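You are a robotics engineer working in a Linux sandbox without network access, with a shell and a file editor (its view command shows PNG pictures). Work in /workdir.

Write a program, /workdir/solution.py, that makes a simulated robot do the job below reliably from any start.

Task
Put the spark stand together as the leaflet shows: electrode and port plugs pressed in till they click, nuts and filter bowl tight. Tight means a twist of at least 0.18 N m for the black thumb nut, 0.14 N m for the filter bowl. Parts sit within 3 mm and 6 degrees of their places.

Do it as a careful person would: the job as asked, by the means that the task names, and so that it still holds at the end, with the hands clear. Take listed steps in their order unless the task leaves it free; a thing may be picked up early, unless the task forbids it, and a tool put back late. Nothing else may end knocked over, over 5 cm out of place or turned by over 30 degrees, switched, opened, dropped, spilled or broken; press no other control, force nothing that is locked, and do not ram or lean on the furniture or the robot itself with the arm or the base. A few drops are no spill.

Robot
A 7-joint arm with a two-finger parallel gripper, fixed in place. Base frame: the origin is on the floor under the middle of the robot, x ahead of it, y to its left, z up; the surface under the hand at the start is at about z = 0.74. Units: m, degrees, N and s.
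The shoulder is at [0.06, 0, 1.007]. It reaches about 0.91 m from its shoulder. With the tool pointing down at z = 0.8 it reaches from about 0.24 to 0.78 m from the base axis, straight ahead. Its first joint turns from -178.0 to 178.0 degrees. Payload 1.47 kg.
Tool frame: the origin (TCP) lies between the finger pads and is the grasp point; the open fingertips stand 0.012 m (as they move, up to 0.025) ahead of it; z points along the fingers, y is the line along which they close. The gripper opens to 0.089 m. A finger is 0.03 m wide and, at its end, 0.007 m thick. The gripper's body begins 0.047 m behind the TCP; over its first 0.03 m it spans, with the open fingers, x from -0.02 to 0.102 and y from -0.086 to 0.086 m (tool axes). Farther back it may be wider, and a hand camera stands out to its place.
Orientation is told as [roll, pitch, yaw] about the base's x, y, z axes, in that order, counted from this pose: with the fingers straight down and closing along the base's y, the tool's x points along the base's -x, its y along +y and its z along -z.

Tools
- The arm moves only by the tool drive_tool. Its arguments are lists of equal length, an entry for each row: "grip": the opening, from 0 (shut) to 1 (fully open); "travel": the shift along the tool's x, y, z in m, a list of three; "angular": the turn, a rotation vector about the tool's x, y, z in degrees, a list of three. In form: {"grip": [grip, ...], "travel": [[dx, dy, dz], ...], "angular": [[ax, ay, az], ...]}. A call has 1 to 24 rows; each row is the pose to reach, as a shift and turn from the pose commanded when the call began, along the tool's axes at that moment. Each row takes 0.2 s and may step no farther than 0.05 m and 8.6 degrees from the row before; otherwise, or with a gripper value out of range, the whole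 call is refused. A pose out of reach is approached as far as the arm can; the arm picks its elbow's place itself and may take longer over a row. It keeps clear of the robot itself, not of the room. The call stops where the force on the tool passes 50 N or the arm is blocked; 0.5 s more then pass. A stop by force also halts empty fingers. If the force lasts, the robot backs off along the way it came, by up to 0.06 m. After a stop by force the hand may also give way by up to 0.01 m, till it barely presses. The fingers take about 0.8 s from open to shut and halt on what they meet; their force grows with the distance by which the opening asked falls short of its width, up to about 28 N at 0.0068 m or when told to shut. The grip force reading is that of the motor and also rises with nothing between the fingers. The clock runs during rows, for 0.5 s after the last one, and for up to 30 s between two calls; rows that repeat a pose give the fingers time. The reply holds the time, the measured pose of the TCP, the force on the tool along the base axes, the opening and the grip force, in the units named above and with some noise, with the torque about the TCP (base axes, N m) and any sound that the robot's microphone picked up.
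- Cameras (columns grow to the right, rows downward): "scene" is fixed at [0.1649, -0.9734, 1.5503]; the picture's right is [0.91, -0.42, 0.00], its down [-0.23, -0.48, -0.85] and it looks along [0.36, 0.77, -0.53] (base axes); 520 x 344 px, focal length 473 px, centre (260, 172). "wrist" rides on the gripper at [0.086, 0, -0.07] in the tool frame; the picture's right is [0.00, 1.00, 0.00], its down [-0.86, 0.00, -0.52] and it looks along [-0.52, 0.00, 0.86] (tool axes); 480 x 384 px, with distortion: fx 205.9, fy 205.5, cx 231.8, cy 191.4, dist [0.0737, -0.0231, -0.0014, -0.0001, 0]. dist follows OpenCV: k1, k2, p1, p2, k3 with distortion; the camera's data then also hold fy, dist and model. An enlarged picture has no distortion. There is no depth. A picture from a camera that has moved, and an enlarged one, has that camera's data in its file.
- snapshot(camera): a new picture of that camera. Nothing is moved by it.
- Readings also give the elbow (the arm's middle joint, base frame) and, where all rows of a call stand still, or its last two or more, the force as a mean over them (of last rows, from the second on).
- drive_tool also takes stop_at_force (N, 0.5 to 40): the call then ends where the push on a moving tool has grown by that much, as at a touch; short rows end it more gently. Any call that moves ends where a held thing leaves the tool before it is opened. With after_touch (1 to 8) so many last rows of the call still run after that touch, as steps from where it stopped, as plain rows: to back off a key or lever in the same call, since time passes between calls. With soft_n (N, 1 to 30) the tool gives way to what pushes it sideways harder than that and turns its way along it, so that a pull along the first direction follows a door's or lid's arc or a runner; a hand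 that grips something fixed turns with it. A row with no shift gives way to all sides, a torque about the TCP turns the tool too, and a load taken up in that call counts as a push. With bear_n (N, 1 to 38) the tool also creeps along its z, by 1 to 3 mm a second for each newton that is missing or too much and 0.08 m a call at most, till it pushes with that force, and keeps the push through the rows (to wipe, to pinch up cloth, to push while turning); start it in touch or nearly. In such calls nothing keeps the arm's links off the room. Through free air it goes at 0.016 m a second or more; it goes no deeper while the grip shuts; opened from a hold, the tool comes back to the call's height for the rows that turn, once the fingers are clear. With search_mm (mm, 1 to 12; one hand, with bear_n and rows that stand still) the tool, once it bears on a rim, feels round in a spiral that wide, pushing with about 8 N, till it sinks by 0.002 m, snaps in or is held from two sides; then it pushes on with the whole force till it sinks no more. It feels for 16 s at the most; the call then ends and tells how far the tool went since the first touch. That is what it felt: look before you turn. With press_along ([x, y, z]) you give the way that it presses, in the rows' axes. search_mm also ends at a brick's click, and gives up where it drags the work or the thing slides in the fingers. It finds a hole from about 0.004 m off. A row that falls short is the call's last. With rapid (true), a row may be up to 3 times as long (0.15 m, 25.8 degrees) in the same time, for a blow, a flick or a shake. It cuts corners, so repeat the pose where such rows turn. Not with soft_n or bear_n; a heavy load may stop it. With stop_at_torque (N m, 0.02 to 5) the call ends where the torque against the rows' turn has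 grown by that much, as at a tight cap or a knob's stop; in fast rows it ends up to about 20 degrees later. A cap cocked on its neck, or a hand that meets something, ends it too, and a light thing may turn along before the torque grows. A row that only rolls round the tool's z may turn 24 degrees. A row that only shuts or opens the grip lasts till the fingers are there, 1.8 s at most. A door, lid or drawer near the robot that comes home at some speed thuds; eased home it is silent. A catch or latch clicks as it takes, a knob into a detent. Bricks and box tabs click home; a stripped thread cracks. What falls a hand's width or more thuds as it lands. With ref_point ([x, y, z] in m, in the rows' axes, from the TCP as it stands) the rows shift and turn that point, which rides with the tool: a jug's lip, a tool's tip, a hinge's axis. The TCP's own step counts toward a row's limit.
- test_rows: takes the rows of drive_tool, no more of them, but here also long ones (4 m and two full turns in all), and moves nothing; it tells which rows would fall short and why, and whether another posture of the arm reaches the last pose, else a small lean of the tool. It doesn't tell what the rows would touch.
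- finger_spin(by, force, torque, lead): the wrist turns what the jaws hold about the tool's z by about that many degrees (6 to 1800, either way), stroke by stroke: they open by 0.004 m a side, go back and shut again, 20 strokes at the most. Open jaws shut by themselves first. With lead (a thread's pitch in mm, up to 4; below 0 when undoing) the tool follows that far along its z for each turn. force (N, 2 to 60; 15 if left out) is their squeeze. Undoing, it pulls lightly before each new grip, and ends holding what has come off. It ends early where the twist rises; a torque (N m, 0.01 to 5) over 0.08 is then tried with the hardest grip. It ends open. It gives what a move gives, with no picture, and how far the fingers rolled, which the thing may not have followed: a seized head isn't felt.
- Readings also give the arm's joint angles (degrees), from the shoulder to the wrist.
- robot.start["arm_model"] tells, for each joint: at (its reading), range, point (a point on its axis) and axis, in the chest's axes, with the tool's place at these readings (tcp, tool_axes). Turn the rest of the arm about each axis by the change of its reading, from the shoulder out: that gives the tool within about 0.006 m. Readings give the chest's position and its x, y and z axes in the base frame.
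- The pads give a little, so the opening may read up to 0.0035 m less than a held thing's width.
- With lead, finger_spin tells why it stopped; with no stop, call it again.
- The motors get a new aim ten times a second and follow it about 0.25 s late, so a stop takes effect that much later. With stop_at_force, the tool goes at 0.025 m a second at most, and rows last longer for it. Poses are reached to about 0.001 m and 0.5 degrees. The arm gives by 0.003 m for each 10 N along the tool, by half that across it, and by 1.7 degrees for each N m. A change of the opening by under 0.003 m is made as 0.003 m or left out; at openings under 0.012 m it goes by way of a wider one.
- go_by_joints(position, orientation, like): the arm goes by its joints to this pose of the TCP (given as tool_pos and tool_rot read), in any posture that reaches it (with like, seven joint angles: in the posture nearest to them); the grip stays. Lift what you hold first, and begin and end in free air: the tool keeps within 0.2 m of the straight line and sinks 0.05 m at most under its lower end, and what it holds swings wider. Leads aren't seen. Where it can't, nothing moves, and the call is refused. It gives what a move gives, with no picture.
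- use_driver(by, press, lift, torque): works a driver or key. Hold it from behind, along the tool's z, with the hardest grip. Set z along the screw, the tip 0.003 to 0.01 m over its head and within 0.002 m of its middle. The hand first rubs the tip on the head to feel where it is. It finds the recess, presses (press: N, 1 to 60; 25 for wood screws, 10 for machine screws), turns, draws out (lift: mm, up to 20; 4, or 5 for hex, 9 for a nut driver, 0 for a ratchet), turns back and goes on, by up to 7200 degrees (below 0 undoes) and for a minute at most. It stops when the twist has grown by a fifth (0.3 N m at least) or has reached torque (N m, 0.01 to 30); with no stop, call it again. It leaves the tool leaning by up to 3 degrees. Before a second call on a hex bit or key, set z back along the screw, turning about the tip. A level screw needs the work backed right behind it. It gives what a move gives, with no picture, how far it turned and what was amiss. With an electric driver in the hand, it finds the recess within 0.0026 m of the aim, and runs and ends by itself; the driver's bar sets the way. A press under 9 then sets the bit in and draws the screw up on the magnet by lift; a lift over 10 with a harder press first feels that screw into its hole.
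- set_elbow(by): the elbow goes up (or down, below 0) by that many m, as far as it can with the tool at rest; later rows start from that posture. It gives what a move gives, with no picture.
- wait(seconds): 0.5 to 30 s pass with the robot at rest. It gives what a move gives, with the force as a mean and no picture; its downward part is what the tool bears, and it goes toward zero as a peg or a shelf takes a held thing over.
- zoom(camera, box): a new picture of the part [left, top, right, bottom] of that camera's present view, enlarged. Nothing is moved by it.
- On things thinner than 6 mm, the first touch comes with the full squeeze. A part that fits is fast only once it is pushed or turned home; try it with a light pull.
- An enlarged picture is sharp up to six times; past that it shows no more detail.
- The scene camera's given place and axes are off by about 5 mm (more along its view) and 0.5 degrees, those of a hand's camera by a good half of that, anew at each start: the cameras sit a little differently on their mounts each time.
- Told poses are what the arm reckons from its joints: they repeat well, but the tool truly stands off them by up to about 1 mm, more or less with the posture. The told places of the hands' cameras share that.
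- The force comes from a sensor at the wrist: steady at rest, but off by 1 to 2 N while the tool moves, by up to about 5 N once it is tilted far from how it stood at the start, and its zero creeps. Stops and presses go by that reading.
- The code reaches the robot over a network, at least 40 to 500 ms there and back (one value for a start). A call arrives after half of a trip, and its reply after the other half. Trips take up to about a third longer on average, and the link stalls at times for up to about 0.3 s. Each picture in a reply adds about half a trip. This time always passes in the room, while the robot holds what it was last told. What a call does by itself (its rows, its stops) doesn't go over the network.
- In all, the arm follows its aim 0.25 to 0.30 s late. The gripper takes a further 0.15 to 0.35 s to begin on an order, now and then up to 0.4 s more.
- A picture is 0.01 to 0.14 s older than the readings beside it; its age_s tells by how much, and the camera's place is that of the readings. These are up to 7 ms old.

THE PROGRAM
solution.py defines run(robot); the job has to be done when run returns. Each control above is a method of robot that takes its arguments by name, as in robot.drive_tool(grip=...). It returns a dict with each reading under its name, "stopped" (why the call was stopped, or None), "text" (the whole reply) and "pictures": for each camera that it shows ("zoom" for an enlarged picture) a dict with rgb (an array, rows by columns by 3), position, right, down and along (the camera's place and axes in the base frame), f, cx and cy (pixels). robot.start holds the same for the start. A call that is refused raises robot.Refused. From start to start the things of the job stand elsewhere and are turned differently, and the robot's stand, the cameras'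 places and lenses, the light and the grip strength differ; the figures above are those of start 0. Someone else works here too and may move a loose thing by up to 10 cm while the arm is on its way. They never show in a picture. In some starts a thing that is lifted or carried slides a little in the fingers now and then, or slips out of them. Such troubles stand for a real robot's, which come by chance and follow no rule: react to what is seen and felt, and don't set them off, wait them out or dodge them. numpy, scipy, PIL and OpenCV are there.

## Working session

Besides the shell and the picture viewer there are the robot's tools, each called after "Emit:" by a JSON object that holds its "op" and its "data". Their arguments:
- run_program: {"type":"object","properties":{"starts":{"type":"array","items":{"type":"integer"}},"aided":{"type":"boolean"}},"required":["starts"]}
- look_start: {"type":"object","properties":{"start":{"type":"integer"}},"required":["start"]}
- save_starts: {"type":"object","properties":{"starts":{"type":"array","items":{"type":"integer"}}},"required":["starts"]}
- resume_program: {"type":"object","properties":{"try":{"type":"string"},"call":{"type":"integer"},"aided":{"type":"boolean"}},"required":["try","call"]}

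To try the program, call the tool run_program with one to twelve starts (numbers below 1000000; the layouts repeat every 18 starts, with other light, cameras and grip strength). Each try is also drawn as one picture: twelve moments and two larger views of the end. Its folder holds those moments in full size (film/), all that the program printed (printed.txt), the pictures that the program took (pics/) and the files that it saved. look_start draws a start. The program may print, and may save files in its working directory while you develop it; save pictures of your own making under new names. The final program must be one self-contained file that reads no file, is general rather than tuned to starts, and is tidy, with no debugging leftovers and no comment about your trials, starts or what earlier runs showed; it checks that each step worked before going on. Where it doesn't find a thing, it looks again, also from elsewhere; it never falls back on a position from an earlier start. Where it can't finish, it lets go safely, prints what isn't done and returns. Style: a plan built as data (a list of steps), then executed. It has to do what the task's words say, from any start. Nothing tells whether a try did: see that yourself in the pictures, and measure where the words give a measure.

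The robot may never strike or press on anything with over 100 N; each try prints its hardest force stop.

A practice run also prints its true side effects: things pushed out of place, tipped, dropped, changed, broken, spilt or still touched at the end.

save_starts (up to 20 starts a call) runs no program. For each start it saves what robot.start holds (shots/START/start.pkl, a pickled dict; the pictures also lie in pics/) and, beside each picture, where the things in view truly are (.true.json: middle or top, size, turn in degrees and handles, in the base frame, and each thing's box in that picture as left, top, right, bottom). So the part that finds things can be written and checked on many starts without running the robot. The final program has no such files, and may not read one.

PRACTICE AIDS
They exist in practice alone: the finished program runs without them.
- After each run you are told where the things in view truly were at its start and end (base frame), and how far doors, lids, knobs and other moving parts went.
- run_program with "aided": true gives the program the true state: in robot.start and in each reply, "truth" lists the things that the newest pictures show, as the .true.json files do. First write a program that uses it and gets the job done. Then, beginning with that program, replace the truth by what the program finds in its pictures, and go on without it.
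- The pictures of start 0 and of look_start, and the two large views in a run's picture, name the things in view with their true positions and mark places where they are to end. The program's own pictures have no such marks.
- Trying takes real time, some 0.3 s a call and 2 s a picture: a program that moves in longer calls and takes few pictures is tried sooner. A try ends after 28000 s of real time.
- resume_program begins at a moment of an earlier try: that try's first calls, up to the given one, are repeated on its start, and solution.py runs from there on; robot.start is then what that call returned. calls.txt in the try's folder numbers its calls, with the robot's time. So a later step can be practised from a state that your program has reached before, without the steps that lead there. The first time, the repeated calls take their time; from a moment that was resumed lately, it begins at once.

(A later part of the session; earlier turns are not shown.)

Emit:
{"op": "run_program", "data": {"starts": [0]}}

```text
start 0: the program ran to its end; ended at 3 s after 8 calls; force stops 0; side effects: none; picture: runs/002_start0/film.png
truly, at the start (base frame, m): spark stand base middle [0.647, 0.01, 0.788], turned -92.0 degrees; ceramic insulator middle [0.54, 0.353, 0.767], turned -96.0 degrees; sealing ring middle [0.632, 0.233, 0.762], turned -91.0 degrees; copper chamber ring middle [0.634, 0.328, 0.762], turned -91.0 degrees; sample table plate middle [0.71, 0.277, 0.764], turned -91.0 degrees; window slide middle [0.64, -0.3, 0.771], turned -90.0 degrees; filter cartridge middle [0.62, -0.167, 0.768], turned -56.0 degrees; brass electrode middle [0.562, 0.23, 0.779], turned -91.0 degrees; black thumb nut middle [0.672, -0.222, 0.757], turned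 37.0 degrees; black thumb nut middle [0.712, -0.158, 0.757], turned -8.0 degrees; filter bowl middle [0.565, -0.21, 0.771], turned 4.0 degrees; blue port plug middle [0.544, -0.156, 0.759], turned 72.0 degrees; red port plug middle [0.752, -0.341, 0.759], turned 21.0 degrees; electrode rest middle [0.562, 0.23, 0.759], turned -91.0 degrees; spark chamber board middle [0.638, 0.278, 0.75], turned -91.0 degrees; plug stand middle [0.565, -0.262, 0.756], turned -90.0 degrees
truly, at the end (base frame, m): spark stand base middle [0.647, 0.01, 0.788], turned -92.0 degrees; ceramic insulator middle [0.54, 0.353, 0.767], turned -96.0 degrees; sealing ring middle [0.632, 0.233, 0.762], turned -91.0 degrees; copper chamber ring middle [0.634, 0.328, 0.762], turned -91.0 degrees; sample table plate middle [0.71, 0.277, 0.764], turned -91.0 degrees; window slide middle [0.64, -0.3, 0.771], turned -90.0 degrees; filter cartridge middle [0.62, -0.167, 0.768], turned -56.0 degrees; brass electrode middle [0.562, 0.23, 0.779], turned -91.0 degrees; black thumb nut middle [0.672, -0.222, 0.757], turned 37.0 degrees; black thumb nut middle [0.712, -0.158, 0.757], turned -8.0 degrees; filter bowl middle [0.565, -0.21, 0.771], turned 4.0 degrees; blue port plug middle [0.544, -0.156, 0.759], turned 72.0 degrees; red port plug middle [0.752, -0.341, 0.759], turned 21.0 degrees; spark stand leaflet middle [0.901, 0.002, 0.873], turned -88.0 degrees; electrode rest middle [0.562, 0.23, 0.759], turned -91.0 degrees; argon line board middle [0.64, -0.25, 0.75], turned -90.0 degrees
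clock: 2.5
tool_pos: [0.6203, -0.0007, 0.9996]
tool_rot: [0.0, -35.0, -0.2]
wrist_force: [0.0, 0.2, 0.4]
torque: [-0.03, 0.01, -0.02]
opening: 0.0888
gripper_force: 0.0
joint angles: [91.3, -41.8, -80.5, 124.1, -70.1, 43.2, -133.6]
elbow: [0.1159, -0.1879, 1.231]
chest position: [-0.0001, 0.0, 1.0069]
chest axes: [[1.0, 0.0, 0.0], [0.0, 1.0, 0.0], [0.0, 0.0, 1.0]]
```

```bash
cd /workdir; ls -R runs/002_start0; cat runs/002_start0/calls.txt; cat runs/002_start0/pics/*zoom*.json | head -3; python3 -c "
import cv2,glob
for f in sorted(glob.glob('runs/002_start0/pics/*.png')): print(f, cv2.imread(f).shape)"
```

```text
runs/002_start0:
calls.txt
film
film.png
pics
printed.txt
solution.py

runs/002_start0/film:
00_0s.png
01_0s.png
02_0s.png
03_3s.png
04_3s.png
05_3s.png
06_3s.png
07_3s.png
08_3s.png
09_3s.png
10_3s.png
11_3s.png

runs/002_start0/pics:
000_scene.json
000_scene.png
000_wrist.json
000_wrist.png
001_zoom.json
001_zoom.png
002_zoom.json
002_zoom.png
003_zoom.json
003_zoom.png
004_zoom.json
004_zoom.png
005_zoom.json
005_zoom.png
007_wrist.json
007_wrist.png
008_scene.json
008_scene.png
1 0.1 s zoom
2 0.3 s zoom
3 0.5 s zoom
4 0.7 s zoom
5 0.8 s zoom
6 2.5 s go_by_joints
7 2.6 s snapshot
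8 2.9 s snapshot
{"position": [0.1649, -0.9734, 1.5503], "right": [0.9054, -0.4246, 0.0], "down": [-0.2264, -0.4827, -0.846], "along": [0.3592, 0.766, -0.5332], "f": 1016.0, "cx": 55.8, "cy": 208.6, "age_s": 0.043}{"position": [0.1649, -0.9734, 1.5503], "right": [0.9054, -0.4246, 0.0], "down": [-0.2264, -0.4827, -0.846], "along": [0.3592, 0.766, -0.5332], "f": 2032.0, "cx": -41.0, "cy": 395.6, "age_s": 0.1}{"position": [0.1649, -0.9734, 1.5503], "right": [0.9054, -0.4246, 0.0], "down": [-0.2264, -0.4827, -0.846], "along": [0.3592, 0.766, -0.5332], "f": 2032.0, "cx": -277.5, "cy": 288.1, "age_s": 0.1}{"position": [0.1649, -0.9734, 1.5503], "right": [0.9054, -0.4246, 0.0], "down": [-0.2264, -0.4827, -0.846], "along": [0.3592, 0.766, -0.5332], "f": 2032.0, "cx": 2.0, "cy": 180.6, "age_s": 0.09}{"position": [0.1649, -0.9734, 1.5503], "right": [0.9054, -0.4246, 0.0], "down": [-0.2264, -0.4827, -0.846], "along": [0.3592, 0.766, -0.5332], "f": 2032.0, "cx": -170.0, "cy": 73.1, "age_s": 0.08}runs/002_start0/pics/000_scene.png (344, 520, 3)
runs/002_start0/pics/000_wrist.png (384, 480, 3)
runs/002_start0/pics/001_zoom.png (344, 520, 3)
runs/002_start0/pics/002_zoom.png (344, 520, 3)
runs/002_start0/pics/003_zoom.png (344, 520, 3)
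runs/002_start0/pics/004_zoom.png (344, 520, 3)
runs/002_start0/pics/005_zoom.png (344, 520, 3)
runs/002_start0/pics/007_wrist.png (384, 480, 3)
runs/002_start0/pics/008_scene.png (344, 520, 3)
```

View /workdir/runs/002_start0/film.png

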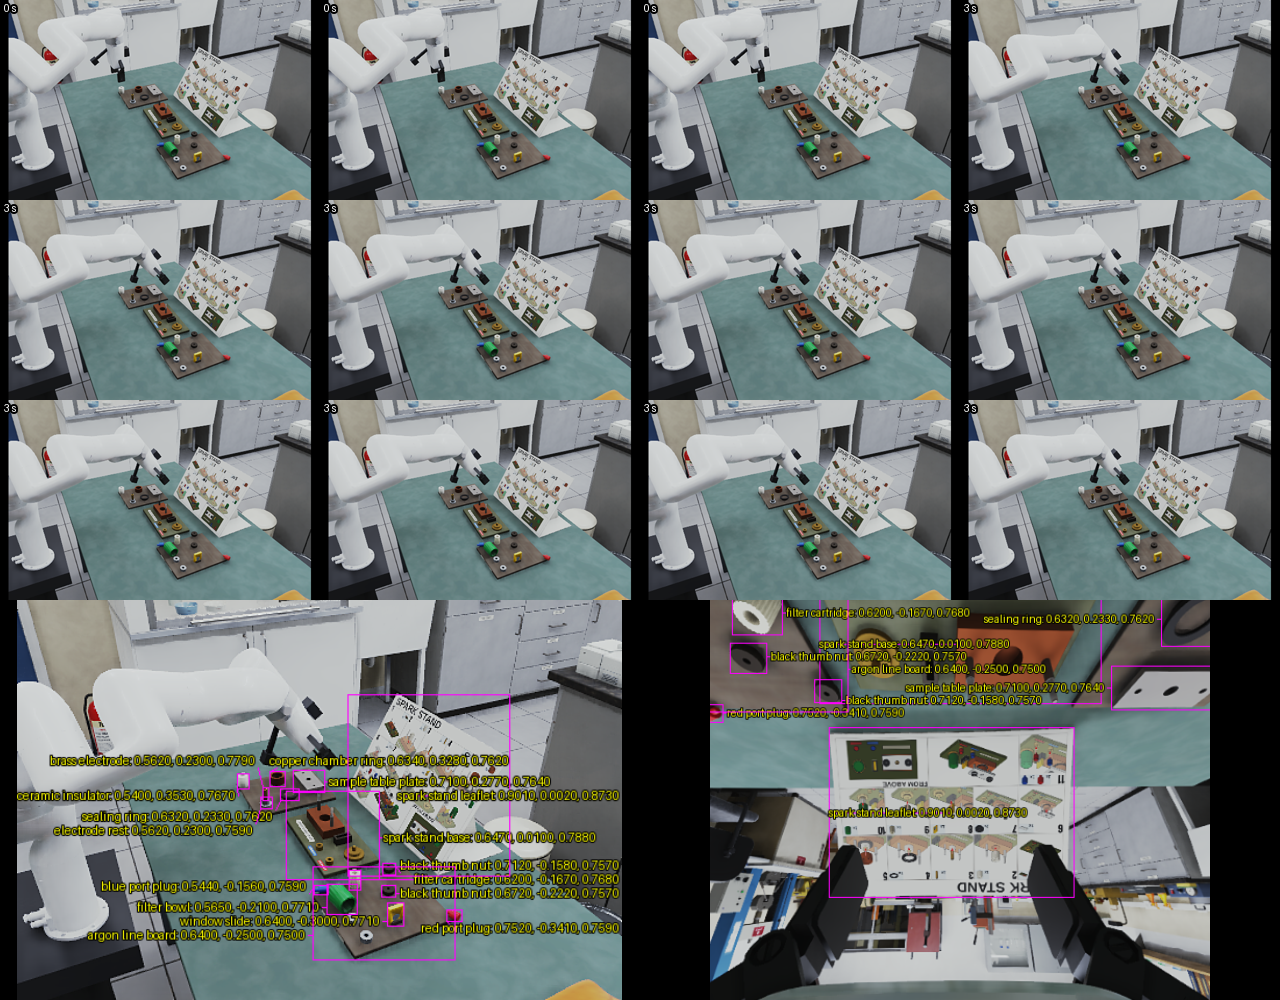

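```bash
cd /workdir; cat > solution.py <<'E'
import numpy as np, cv2
def run(robot):
    r = robot.go_by_joints(position=[0.66,0.0,1.05], orientation=[0,-35,0])
    robot.snapshot(camera="wrist")
    robot.zoom(camera="wrist", box=[100,60,360,268])
    for j in range(3):
        for i in range(3):
            robot.zoom(camera="wrist", box=[100+i*85,75+j*60,100+i*85+90,75+j*60+72])
E
```

```text
(no output)
```

Emit:
{"op": "run_program", "data": {"starts": [0]}}

```text
start 0: the program ran to its end; ended at 4 s after 12 calls; force stops 0; side effects: none; picture: runs/003_start0/film.png
truly, at the start (base frame, m): spark stand base middle [0.647, 0.01, 0.788], turned -92.0 degrees; ceramic insulator middle [0.54, 0.353, 0.767], turned -96.0 degrees; sealing ring middle [0.632, 0.233, 0.762], turned -91.0 degrees; copper chamber ring middle [0.634, 0.328, 0.762], turned -91.0 degrees; sample table plate middle [0.71, 0.277, 0.764], turned -91.0 degrees; window slide middle [0.64, -0.3, 0.771], turned -90.0 degrees; filter cartridge middle [0.62, -0.167, 0.768], turned -56.0 degrees; brass electrode middle [0.562, 0.23, 0.779], turned -91.0 degrees; black thumb nut middle [0.672, -0.222, 0.757], turned 37.0 degrees; black thumb nut middle [0.712, -0.158, 0.757], turned -8.0 degrees; filter bowl middle [0.565, -0.21, 0.771], turned 4.0 degrees; blue port plug middle [0.544, -0.156, 0.759], turned 72.0 degrees; red port plug middle [0.752, -0.341, 0.759], turned 21.0 degrees; electrode rest middle [0.562, 0.23, 0.759], turned -91.0 degrees; spark chamber board middle [0.638, 0.278, 0.75], turned -91.0 degrees; plug stand middle [0.565, -0.262, 0.756], turned -90.0 degrees
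truly, at the end (base frame, m): spark stand base middle [0.647, 0.01, 0.788], turned -92.0 degrees; ceramic insulator middle [0.54, 0.353, 0.767], turned -96.0 degrees; sealing ring middle [0.632, 0.233, 0.762], turned -91.0 degrees; copper chamber ring middle [0.634, 0.328, 0.762], turned -91.0 degrees; sample table plate middle [0.71, 0.277, 0.764], turned -91.0 degrees; window slide middle [0.64, -0.3, 0.771], turned -90.0 degrees; filter cartridge middle [0.62, -0.167, 0.768], turned -56.0 degrees; brass electrode middle [0.562, 0.23, 0.779], turned -91.0 degrees; black thumb nut middle [0.672, -0.222, 0.757], turned 37.0 degrees; black thumb nut middle [0.712, -0.158, 0.757], turned -8.0 degrees; filter bowl middle [0.565, -0.21, 0.771], turned 4.0 degrees; blue port plug middle [0.544, -0.156, 0.759], turned 72.0 degrees; red port plug middle [0.752, -0.341, 0.759], turned 21.0 degrees; spark stand leaflet middle [0.901, 0.002, 0.873], turned -88.0 degrees; electrode rest middle [0.562, 0.23, 0.759], turned -91.0 degrees; argon line board middle [0.64, -0.25, 0.75], turned -90.0 degrees
```

```bash
cd /workdir; python3 - <<'E'
import cv2,glob,numpy as np
fs=sorted(glob.glob('runs/003_start0/pics/*zoom.png'))
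ims=[cv2.imread(f) for f in fs]
print([i.shape for i in ims])
m=np.vstack([np.hstack(ims[1+j*3:4+j*3]) for j in range(3)])
cv2.imwrite('pics/leaf.png',m[::-1,::-1])
cv2.imwrite('pics/leaf0.png',cv2.resize(ims[0][::-1,::-1],None,fx=2,fy=2))
E
```

```text
[(384, 480, 3), (384, 480, 3), (384, 480, 3), (384, 480, 3), (384, 480, 3), (384, 480, 3), (384, 480, 3), (384, 480, 3), (384, 480, 3), (384, 480, 3)]
```

View /workdir/pics/leaf.png

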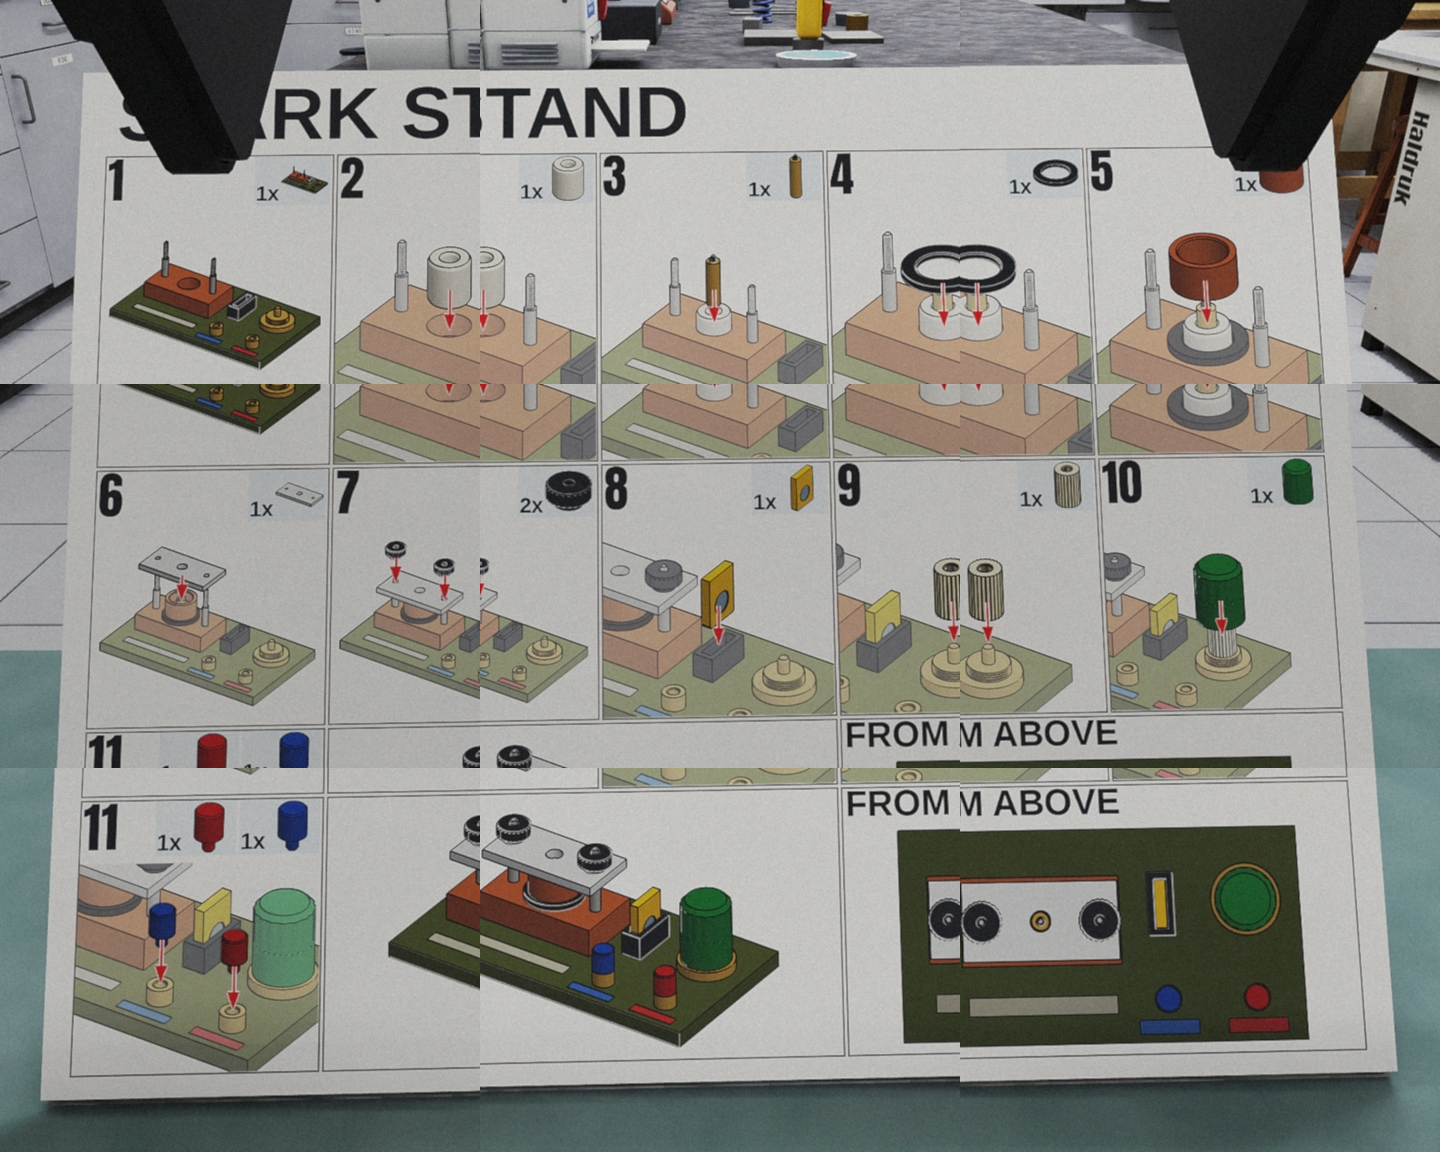

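```bash
cd /workdir; mkdir -p dev; cat > dev/base.py <<'E'
import numpy as np, cv2, pickle, time
from scipy.spatial.transform import Rotation as Rot
R0=np.diag([-1.,1,-1])
def rpy2R(a): return Rot.from_euler('xyz',a,degrees=True).as_matrix()@R0
def R2rpy(R): return Rot.from_matrix(R@R0).as_euler('xyz',degrees=True)
def proj(pic,P):
    d=np.asarray(P,float)-pic['position']
    z=d@pic['along']
    return np.stack([pic['cx']+pic['f']*(d@pic['right'])/z, pic['cy']+pic['f']*(d@pic['down'])/z],-1)
CAM=np.array([0.086,0,-0.07]); ALONG=np.array([-0.5176,0,0.8556])
def look(robot,P,rpy,dist,size):
    R=rpy2R(rpy)
    tcp=np.array(P)-R@(CAM+ALONG*dist)
    r=robot.go_by_joints(position=tcp.tolist(),orientation=list(rpy))
    w=max(80,size/dist*206)
    z=robot.zoom(camera='wrist',box=[232-w/2,191-w*.4,232+w/2,191+w*.4])
    return z
E
cat dev/base.py > solution.py; cat >> solution.py <<'E'
def run(robot):
    T={}
    for t in robot.start['truth']['things'] if isinstance(robot.start['truth'],dict) else robot.start['truth']:
        T[t['name']]=t
    print(robot.start['truth'] if 0 else T['spark stand base'])
    t0=time.time()
    r=robot.drive_tool(grip=[1],travel=[[0,0,0]],angular=[[0,0,0]])
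    print(time.time()-t0, list(r), list(r['pictures']))
    out=[]
    for n,size in [('ceramic insulator',.07),('brass electrode',.08),('sealing ring',.08),('copper chamber ring',.07),('sample table plate',.13),('window slide',.08),('filter cartridge',.07),('black thumb nut',.07),('filter bowl',.09),('blue port plug',.07),('red port plug',.07),('plug stand',.07)]:
        P=T[n]['centre']
        yaw=np.degrees(np.arctan2(P[1],P[0]))
        for pitch in (-25,15):
            t0=time.time()
            try:
                z=look(robot,P,[0,pitch,yaw],0.2,size)
                out.append((n,z['pictures']['zoom']))
            except robot.Refused as e: print(n,pitch,e)
            print(n,round(time.time()-t0,1))
    pickle.dump(out,open('looks.pkl','wb'))
E
```

```text
(no output)
```

Emit:
{"op": "run_program", "data": {"starts": [0], "aided": true}}

```text
start 0: the program ran to its end; ended at 47 s after 44 calls; force stops 0; side effects: none; picture: runs/004_start0/film.png
truly, at the start (base frame, m): spark stand base middle [0.647, 0.01, 0.788], turned -92.0 degrees; ceramic insulator middle [0.54, 0.353, 0.767], turned -96.0 degrees; sealing ring middle [0.632, 0.233, 0.762], turned -91.0 degrees; copper chamber ring middle [0.634, 0.328, 0.762], turned -91.0 degrees; sample table plate middle [0.71, 0.277, 0.764], turned -91.0 degrees; window slide middle [0.64, -0.3, 0.771], turned -90.0 degrees; filter cartridge middle [0.62, -0.167, 0.768], turned -56.0 degrees; brass electrode middle [0.562, 0.23, 0.779], turned -91.0 degrees; black thumb nut middle [0.672, -0.222, 0.757], turned 37.0 degrees; black thumb nut middle [0.712, -0.158, 0.757], turned -8.0 degrees; filter bowl middle [0.565, -0.21, 0.771], turned 4.0 degrees; blue port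 plug middle [0.544, -0.156, 0.759], turned 72.0 degrees; red port plug middle [0.752, -0.341, 0.759], turned 21.0 degrees; electrode rest middle [0.562, 0.23, 0.759], turned -91.0 degrees; spark chamber board middle [0.638, 0.278, 0.75], turned -91.0 degrees; plug stand middle [0.565, -0.262, 0.756], turned -90.0 degrees
truly, at the end (base frame, m): spark stand base middle [0.647, 0.01, 0.788], turned -92.0 degrees; window slide middle [0.64, -0.3, 0.771], turned -90.0 degrees; filter cartridge middle [0.62, -0.167, 0.768], turned -56.0 degrees; black thumb nut middle [0.672, -0.222, 0.757], turned 37.0 degrees; black thumb nut middle [0.712, -0.158, 0.757], turned -8.0 degrees; filter bowl middle [0.565, -0.21, 0.771], turned 4.0 degrees; blue port plug middle [0.544, -0.156, 0.759], turned 72.0 degrees; red port plug middle [0.752, -0.341, 0.759], turned 21.0 degrees; plug stand middle [0.565, -0.262, 0.756], turned -90.0 degrees; plug stand middle [0.565, -0.317, 0.756], turned -90.0 degrees; argon line board middle [0.64, -0.25, 0.75], turned -90.0 degrees; spark stand leaflet middle [0.901, 0.002, 0.873], turned -88.0 degrees
{'name': 'spark stand base', 'centre': [0.647, 0.01, 0.788], 'size': [0.25, 0.14, 0.095], 'yaw': -92.0, 'tilt': 0, 'foot_top_z': [0.74, 0.835]}
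0.568488597869873 ['stopped', 'text', 'clock', 'tool_pos', 'tool_rot', 'wrist_force', 'mean force', 'torque', 'opening', 'gripper_force', 'joint angles', 'elbow', "joints allow a turn about the tool's z of", 'chest position', 'chest axes', 'truth', 'pictures'] []
ceramic insulator 3.1
ceramic insulator 2.5
brass electrode 2.0
brass electrode 1.7
sealing ring 1.9
sealing ring 2.2
copper chamber ring 2.0
copper chamber ring 15 it found no way there; nothing moved
copper chamber ring 0.2
sample table plate 1.7
sample table plate 15 it found no way there; nothing moved
sample table plate 0.2
window slide 2.8
window slide 15 it found no way there; nothing moved
window slide 0.2
filter cartridge 1.9
filter cartridge 2.6
black thumb nut 1.9
black thumb nut 15 it found no way there; nothing moved
black thumb nut 0.2
filter bowl 1.6
filter bowl 2.1
blue port plug 2.2
blue port plug 2.1
red port plug 1.9
red port plug 15 it found no way there; nothing moved
red port plug 0.2
plug stand 1.9
plug stand 2.5
```

```bash
cd /workdir; cat > dev/mont.py <<'E'
import cv2,glob,sys,numpy as np
def mont(ims,cols,out,scale=1.0,rot=False):
    ims=[cv2.resize(i[::-1,::-1] if rot else i,None,fx=scale,fy=scale,interpolation=cv2.INTER_AREA) for i in ims]
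    h=max(i.shape[0] for i in ims); w=max(i.shape[1] for i in ims)
    ims=[np.pad(i,((0,h-i.shape[0]),(0,w-i.shape[1]),(0,0))) for i in ims]
    while len(ims)%cols: ims.append(np.zeros_like(ims[0]))
    cv2.imwrite(out,np.vstack([np.hstack(ims[k:k+cols]) for k in range(0,len(ims),cols)]))
if __name__=='__main__':
    pat,cols,scale=sys.argv[1],int(sys.argv[2]),float(sys.argv[3])
    fs=sorted(glob.glob(pat))
    if len(sys.argv)>4: fs=eval('fs[%s]'%sys.argv[4])
    ims=[]
    for f in fs:
        im=cv2.imread(f)[::-1,::-1].copy() if 'scene' not in f and 'film' not in f else cv2.imread(f)
        cv2.putText(im,f.split('/')[-1][:-4],(4,16),0,.5,(0,255,255),1); ims.append(im)
    mont(ims,cols,'pics/m.png',scale)
E
python3 dev/mont.py 'runs/004_start0/pics/*zoom.png' 5 0.8; ls runs/004_start0
```

```text
calls.txt
film
film.png
looks.pkl
pics
printed.txt
solution.py
```

View /workdir/pics/m.png

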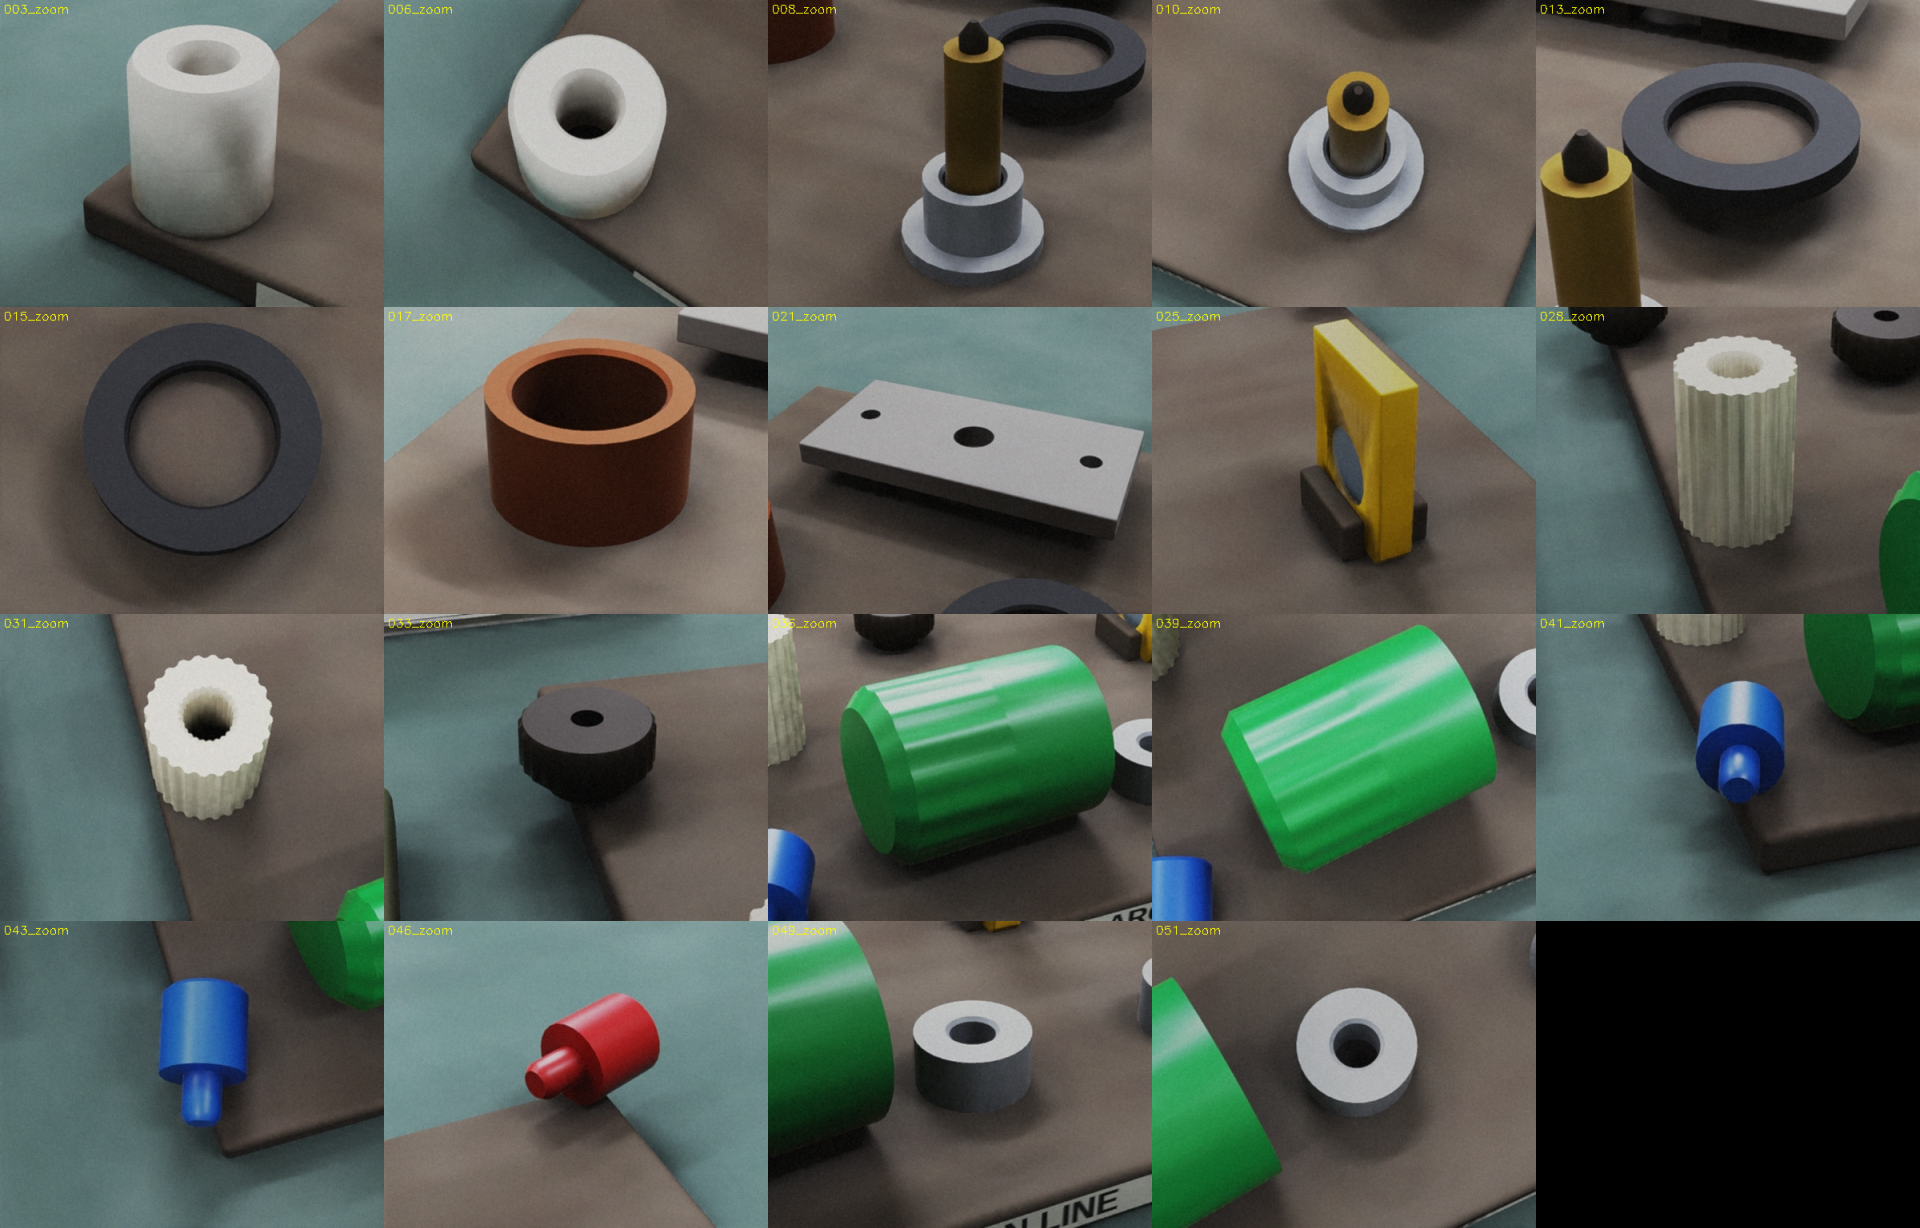

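```bash
cd /workdir; cat dev/base.py > solution.py; cat >> solution.py <<'E'
def run(robot):
    out=[]
    B=np.array([0.647,0.01,0.76])
    def L(n,P,rpy,d,s):
        try:
            z=look(robot,P,rpy,d,s); out.append((n,z['pictures']['zoom'],{k:v for k,v in z.items() if k not in('pictures','text')}))
        except robot.Refused as e: print(n,rpy,e)
    for rpy in ([0,20,0],[0,-20,0],[0,-5,70],[0,-5,-70]):
        L('base',B,rpy,0.25,0.3)
    for P,s in (([0.667,0.06,0.79],.14),([0.667,-0.02,0.77],.07),([0.664,-0.075,0.77],.07),([0.61,-0.03,0.76],.06)):
        for rpy in ([0,15,0],[0,-25,0],[0,-10,70]):
            L('det',P,rpy,0.2,s)
    r=robot.go_by_joints(position=[0.4,-0.3,0.85],orientation=[0,0,0])
    sc=robot.start['pictures']['scene']
    for g in (1,0.5,0.2,0):
        r=robot.drive_tool(grip=[g]*2,travel=[[0,0,0]]*2,angular=[[0,0,0]]*2)
        print(r['opening'],r['gripper_force'],r['clock'])
        z=robot.zoom(camera='wrist',box=[112,160,352,352]); out.append(('fing',z['pictures']['zoom'],{k:v for k,v in z.items() if k not in('pictures','text')}))
    u,v=proj(sc,[0.38,-0.3,0.89])
    for g,yaw in ((0,-20),(1,-20),(1,70),(0,70)):
        robot.go_by_joints(position=[0.4,-0.3,0.85],orientation=[0,0,yaw])
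        r=robot.drive_tool(grip=[g]*2,travel=[[0,0,0]]*2,angular=[[0,0,0]]*2)
        z=robot.zoom(camera='scene',box=[u-75,v-50,u+75,v+50]); out.append(('sc',z['pictures']['zoom'],{k:v for k,v in z.items() if k not in('pictures','text')}))
    print(r['text'])
    pickle.dump(out,open('looks.pkl','wb'))
E
```

```text
(no output)
```

Emit:
{"op": "run_program", "data": {"starts": [0]}}

```text
start 0: the program ran to its end; ended at 75 s after 53 calls; force stops 0; side effects: none; picture: runs/005_start0/film.png
truly, at the start (base frame, m): spark stand base middle [0.647, 0.01, 0.788], turned -92.0 degrees; ceramic insulator middle [0.54, 0.353, 0.767], turned -96.0 degrees; sealing ring middle [0.632, 0.233, 0.762], turned -91.0 degrees; copper chamber ring middle [0.634, 0.328, 0.762], turned -91.0 degrees; sample table plate middle [0.71, 0.277, 0.764], turned -91.0 degrees; window slide middle [0.64, -0.3, 0.771], turned -90.0 degrees; filter cartridge middle [0.62, -0.167, 0.768], turned -56.0 degrees; brass electrode middle [0.562, 0.23, 0.779], turned -91.0 degrees; black thumb nut middle [0.672, -0.222, 0.757], turned 37.0 degrees; black thumb nut middle [0.712, -0.158, 0.757], turned -8.0 degrees; filter bowl middle [0.565, -0.21, 0.771], turned 4.0 degrees; blue port plug middle [0.544, -0.156, 0.759], turned 72.0 degrees; red port plug middle [0.752, -0.341, 0.759], turned 21.0 degrees; electrode rest middle [0.562, 0.23, 0.759], turned -91.0 degrees; spark chamber board middle [0.638, 0.278, 0.75], turned -91.0 degrees; plug stand middle [0.565, -0.262, 0.756], turned -90.0 degrees
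truly, at the end (base frame, m): spark stand base middle [0.647, 0.01, 0.788], turned -92.0 degrees; copper chamber ring middle [0.634, 0.328, 0.762], turned -91.0 degrees; sample table plate middle [0.71, 0.277, 0.764], turned -91.0 degrees; window slide middle [0.64, -0.3, 0.771], turned -90.0 degrees; filter cartridge middle [0.62, -0.167, 0.768], turned -56.0 degrees; black thumb nut middle [0.672, -0.222, 0.757], turned 37.0 degrees; black thumb nut middle [0.712, -0.158, 0.757], turned -8.0 degrees; filter bowl middle [0.565, -0.21, 0.771], turned 4.0 degrees; blue port plug middle [0.544, -0.156, 0.759], turned 72.0 degrees; red port plug middle [0.752, -0.341, 0.759], turned 21.0 degrees; plug stand middle [0.565, -0.317, 0.756], turned -90.0 degrees; plug stand middle [0.565, -0.262, 0.756], turned -90.0 degrees; argon line board middle [0.64, -0.25, 0.75], turned -90.0 degrees
0.0888 0.0 56.1
0.0444 0.0 58.4
0.0172 0.0 60.0
0.0 20.8 61.9
clock: 74.5
tool_pos: [0.4004, -0.3002, 0.8497]
tool_rot: [0.0, 0.1, 70.0]
wrist_force: [-0.5, -0.1, 0.0]
mean force: [-0.35, 0.01, -0.05]
torque: [0.0, -0.07, 0.0]
opening: 0.0
gripper_force: 22.7
joint angles: [-76.5, 8.1, 35.5, 129.9, -6.9, 43.7, 73.8]
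elbow: [0.109, -0.0741, 1.2908]
joints allow a turn about the tool's z of: [100.0, -280.0]
chest position: [-0.0001, 0.0, 1.0069]
chest axes: [[1.0, 0.0, 0.0], [0.0, 1.0, 0.0], [0.0, 0.0, 1.0]]
```

```bash
cd /workdir; python3 dev/mont.py 'runs/005_start0/pics/*zoom.png' 4 1 :16
```

```text
(no output)
```

View /workdir/pics/m.png

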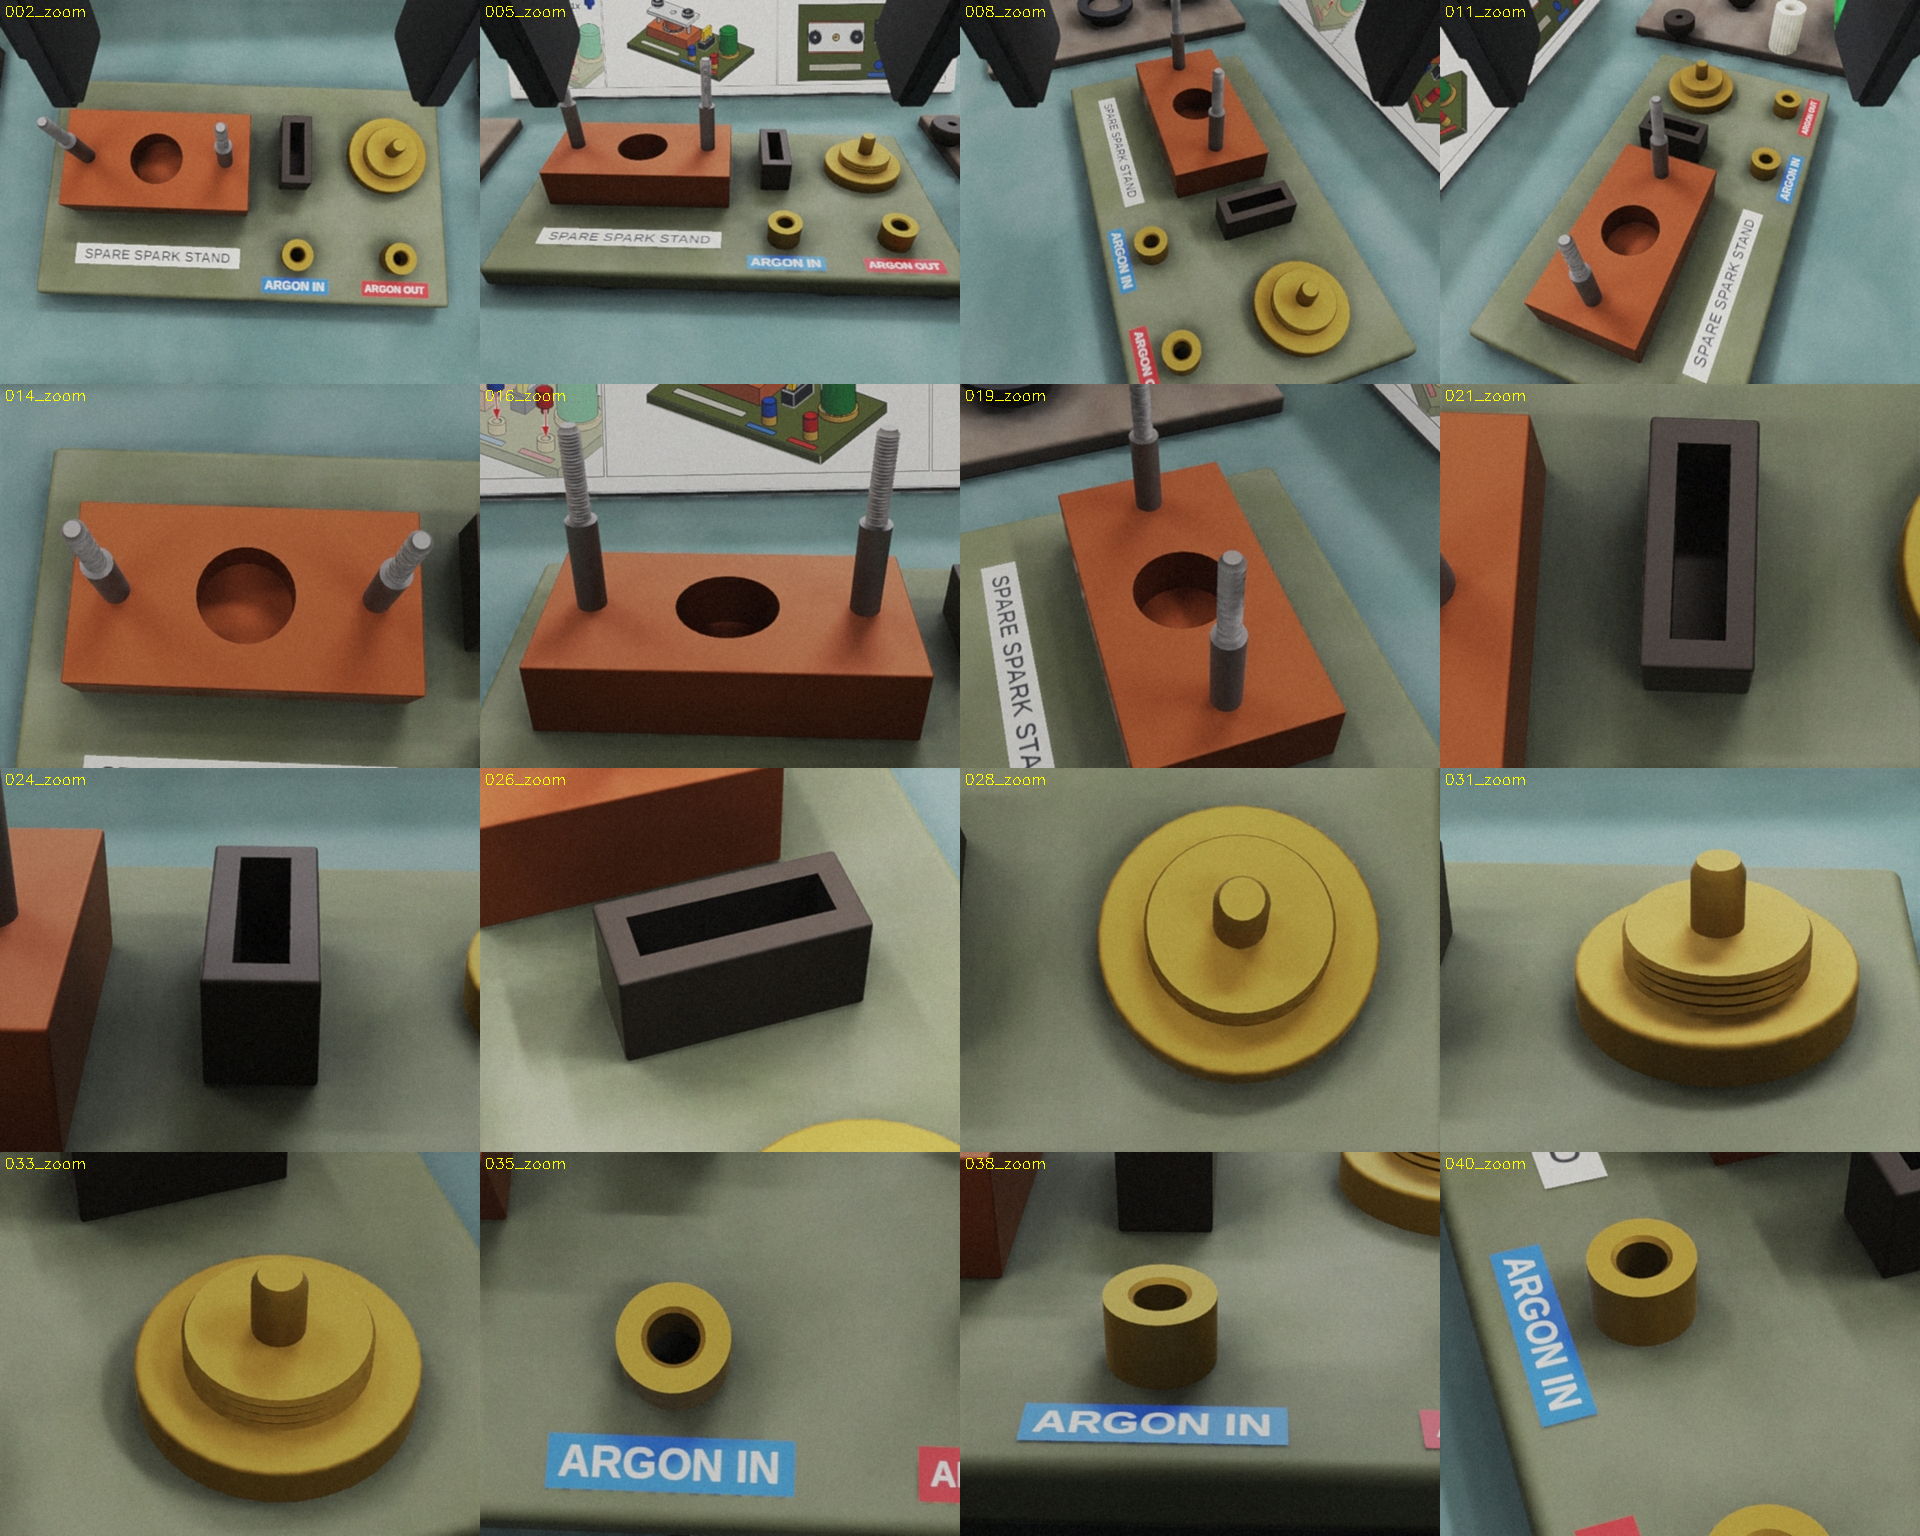

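```bash
cd /workdir; python3 - <<'E'
import cv2,glob,sys
sys.path.insert(0,'dev')
from mont import mont
import numpy as np
fs=sorted(glob.glob('runs/005_start0/pics/*zoom.png'))[16:]
ims=[(255*(cv2.imread(f)/255.)**0.55).astype(np.uint8) for f in fs]
mont(ims,4,'pics/m.png',0.9)
E
cat runs/005_start0/calls.txt | tr '\n' ';'
```

```text
1 4.5 s go_by_joints;2 4.6 s zoom;3 7.2 s go_by_joints;4 7.3 s zoom;5 12.2 s go_by_joints;6 12.4 s zoom;7 17.6 s go_by_joints;8 17.7 s zoom;9 25.3 s go_by_joints;10 25.4 s zoom;11 28.0 s go_by_joints;12 28.2 s zoom;13 30.3 s go_by_joints;14 30.5 s zoom;15 33.0 s go_by_joints;16 33.1 s zoom;17 35.5 s go_by_joints;18 35.6 s zoom;19 37.6 s go_by_joints;20 37.7 s zoom;21 40.2 s go_by_joints;22 40.3 s zoom;23 42.6 s go_by_joints;24 42.8 s zoom;25 44.7 s go_by_joints;26 44.9 s zoom;27 47.3 s go_by_joints;28 47.5 s zoom;29 49.5 s go_by_joints;30 49.7 s zoom;31 51.8 s go_by_joints;32 51.9 s zoom;33 54.3 s go_by_joints;34 56.1 s drive_tool;35 56.2 s zoom;36 58.4 s drive_tool;37 58.5 s zoom;38 60.0 s drive_tool;39 60.1 s zoom;40 61.9 s drive_tool;41 62.0 s zoom;42 63.5 s go_by_joints;43 64.5 s drive_tool;44 64.7 s zoom;45 65.6 s go_by_joints;46 67.7 s drive_tool;47 67.8 s zoom;48 70.3 s go_by_joints;49 71.4 s drive_tool;50 71.5 s zoom;51 72.5 s go_by_joints;52 74.5 s drive_tool;53 74.7 s zoom;
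```

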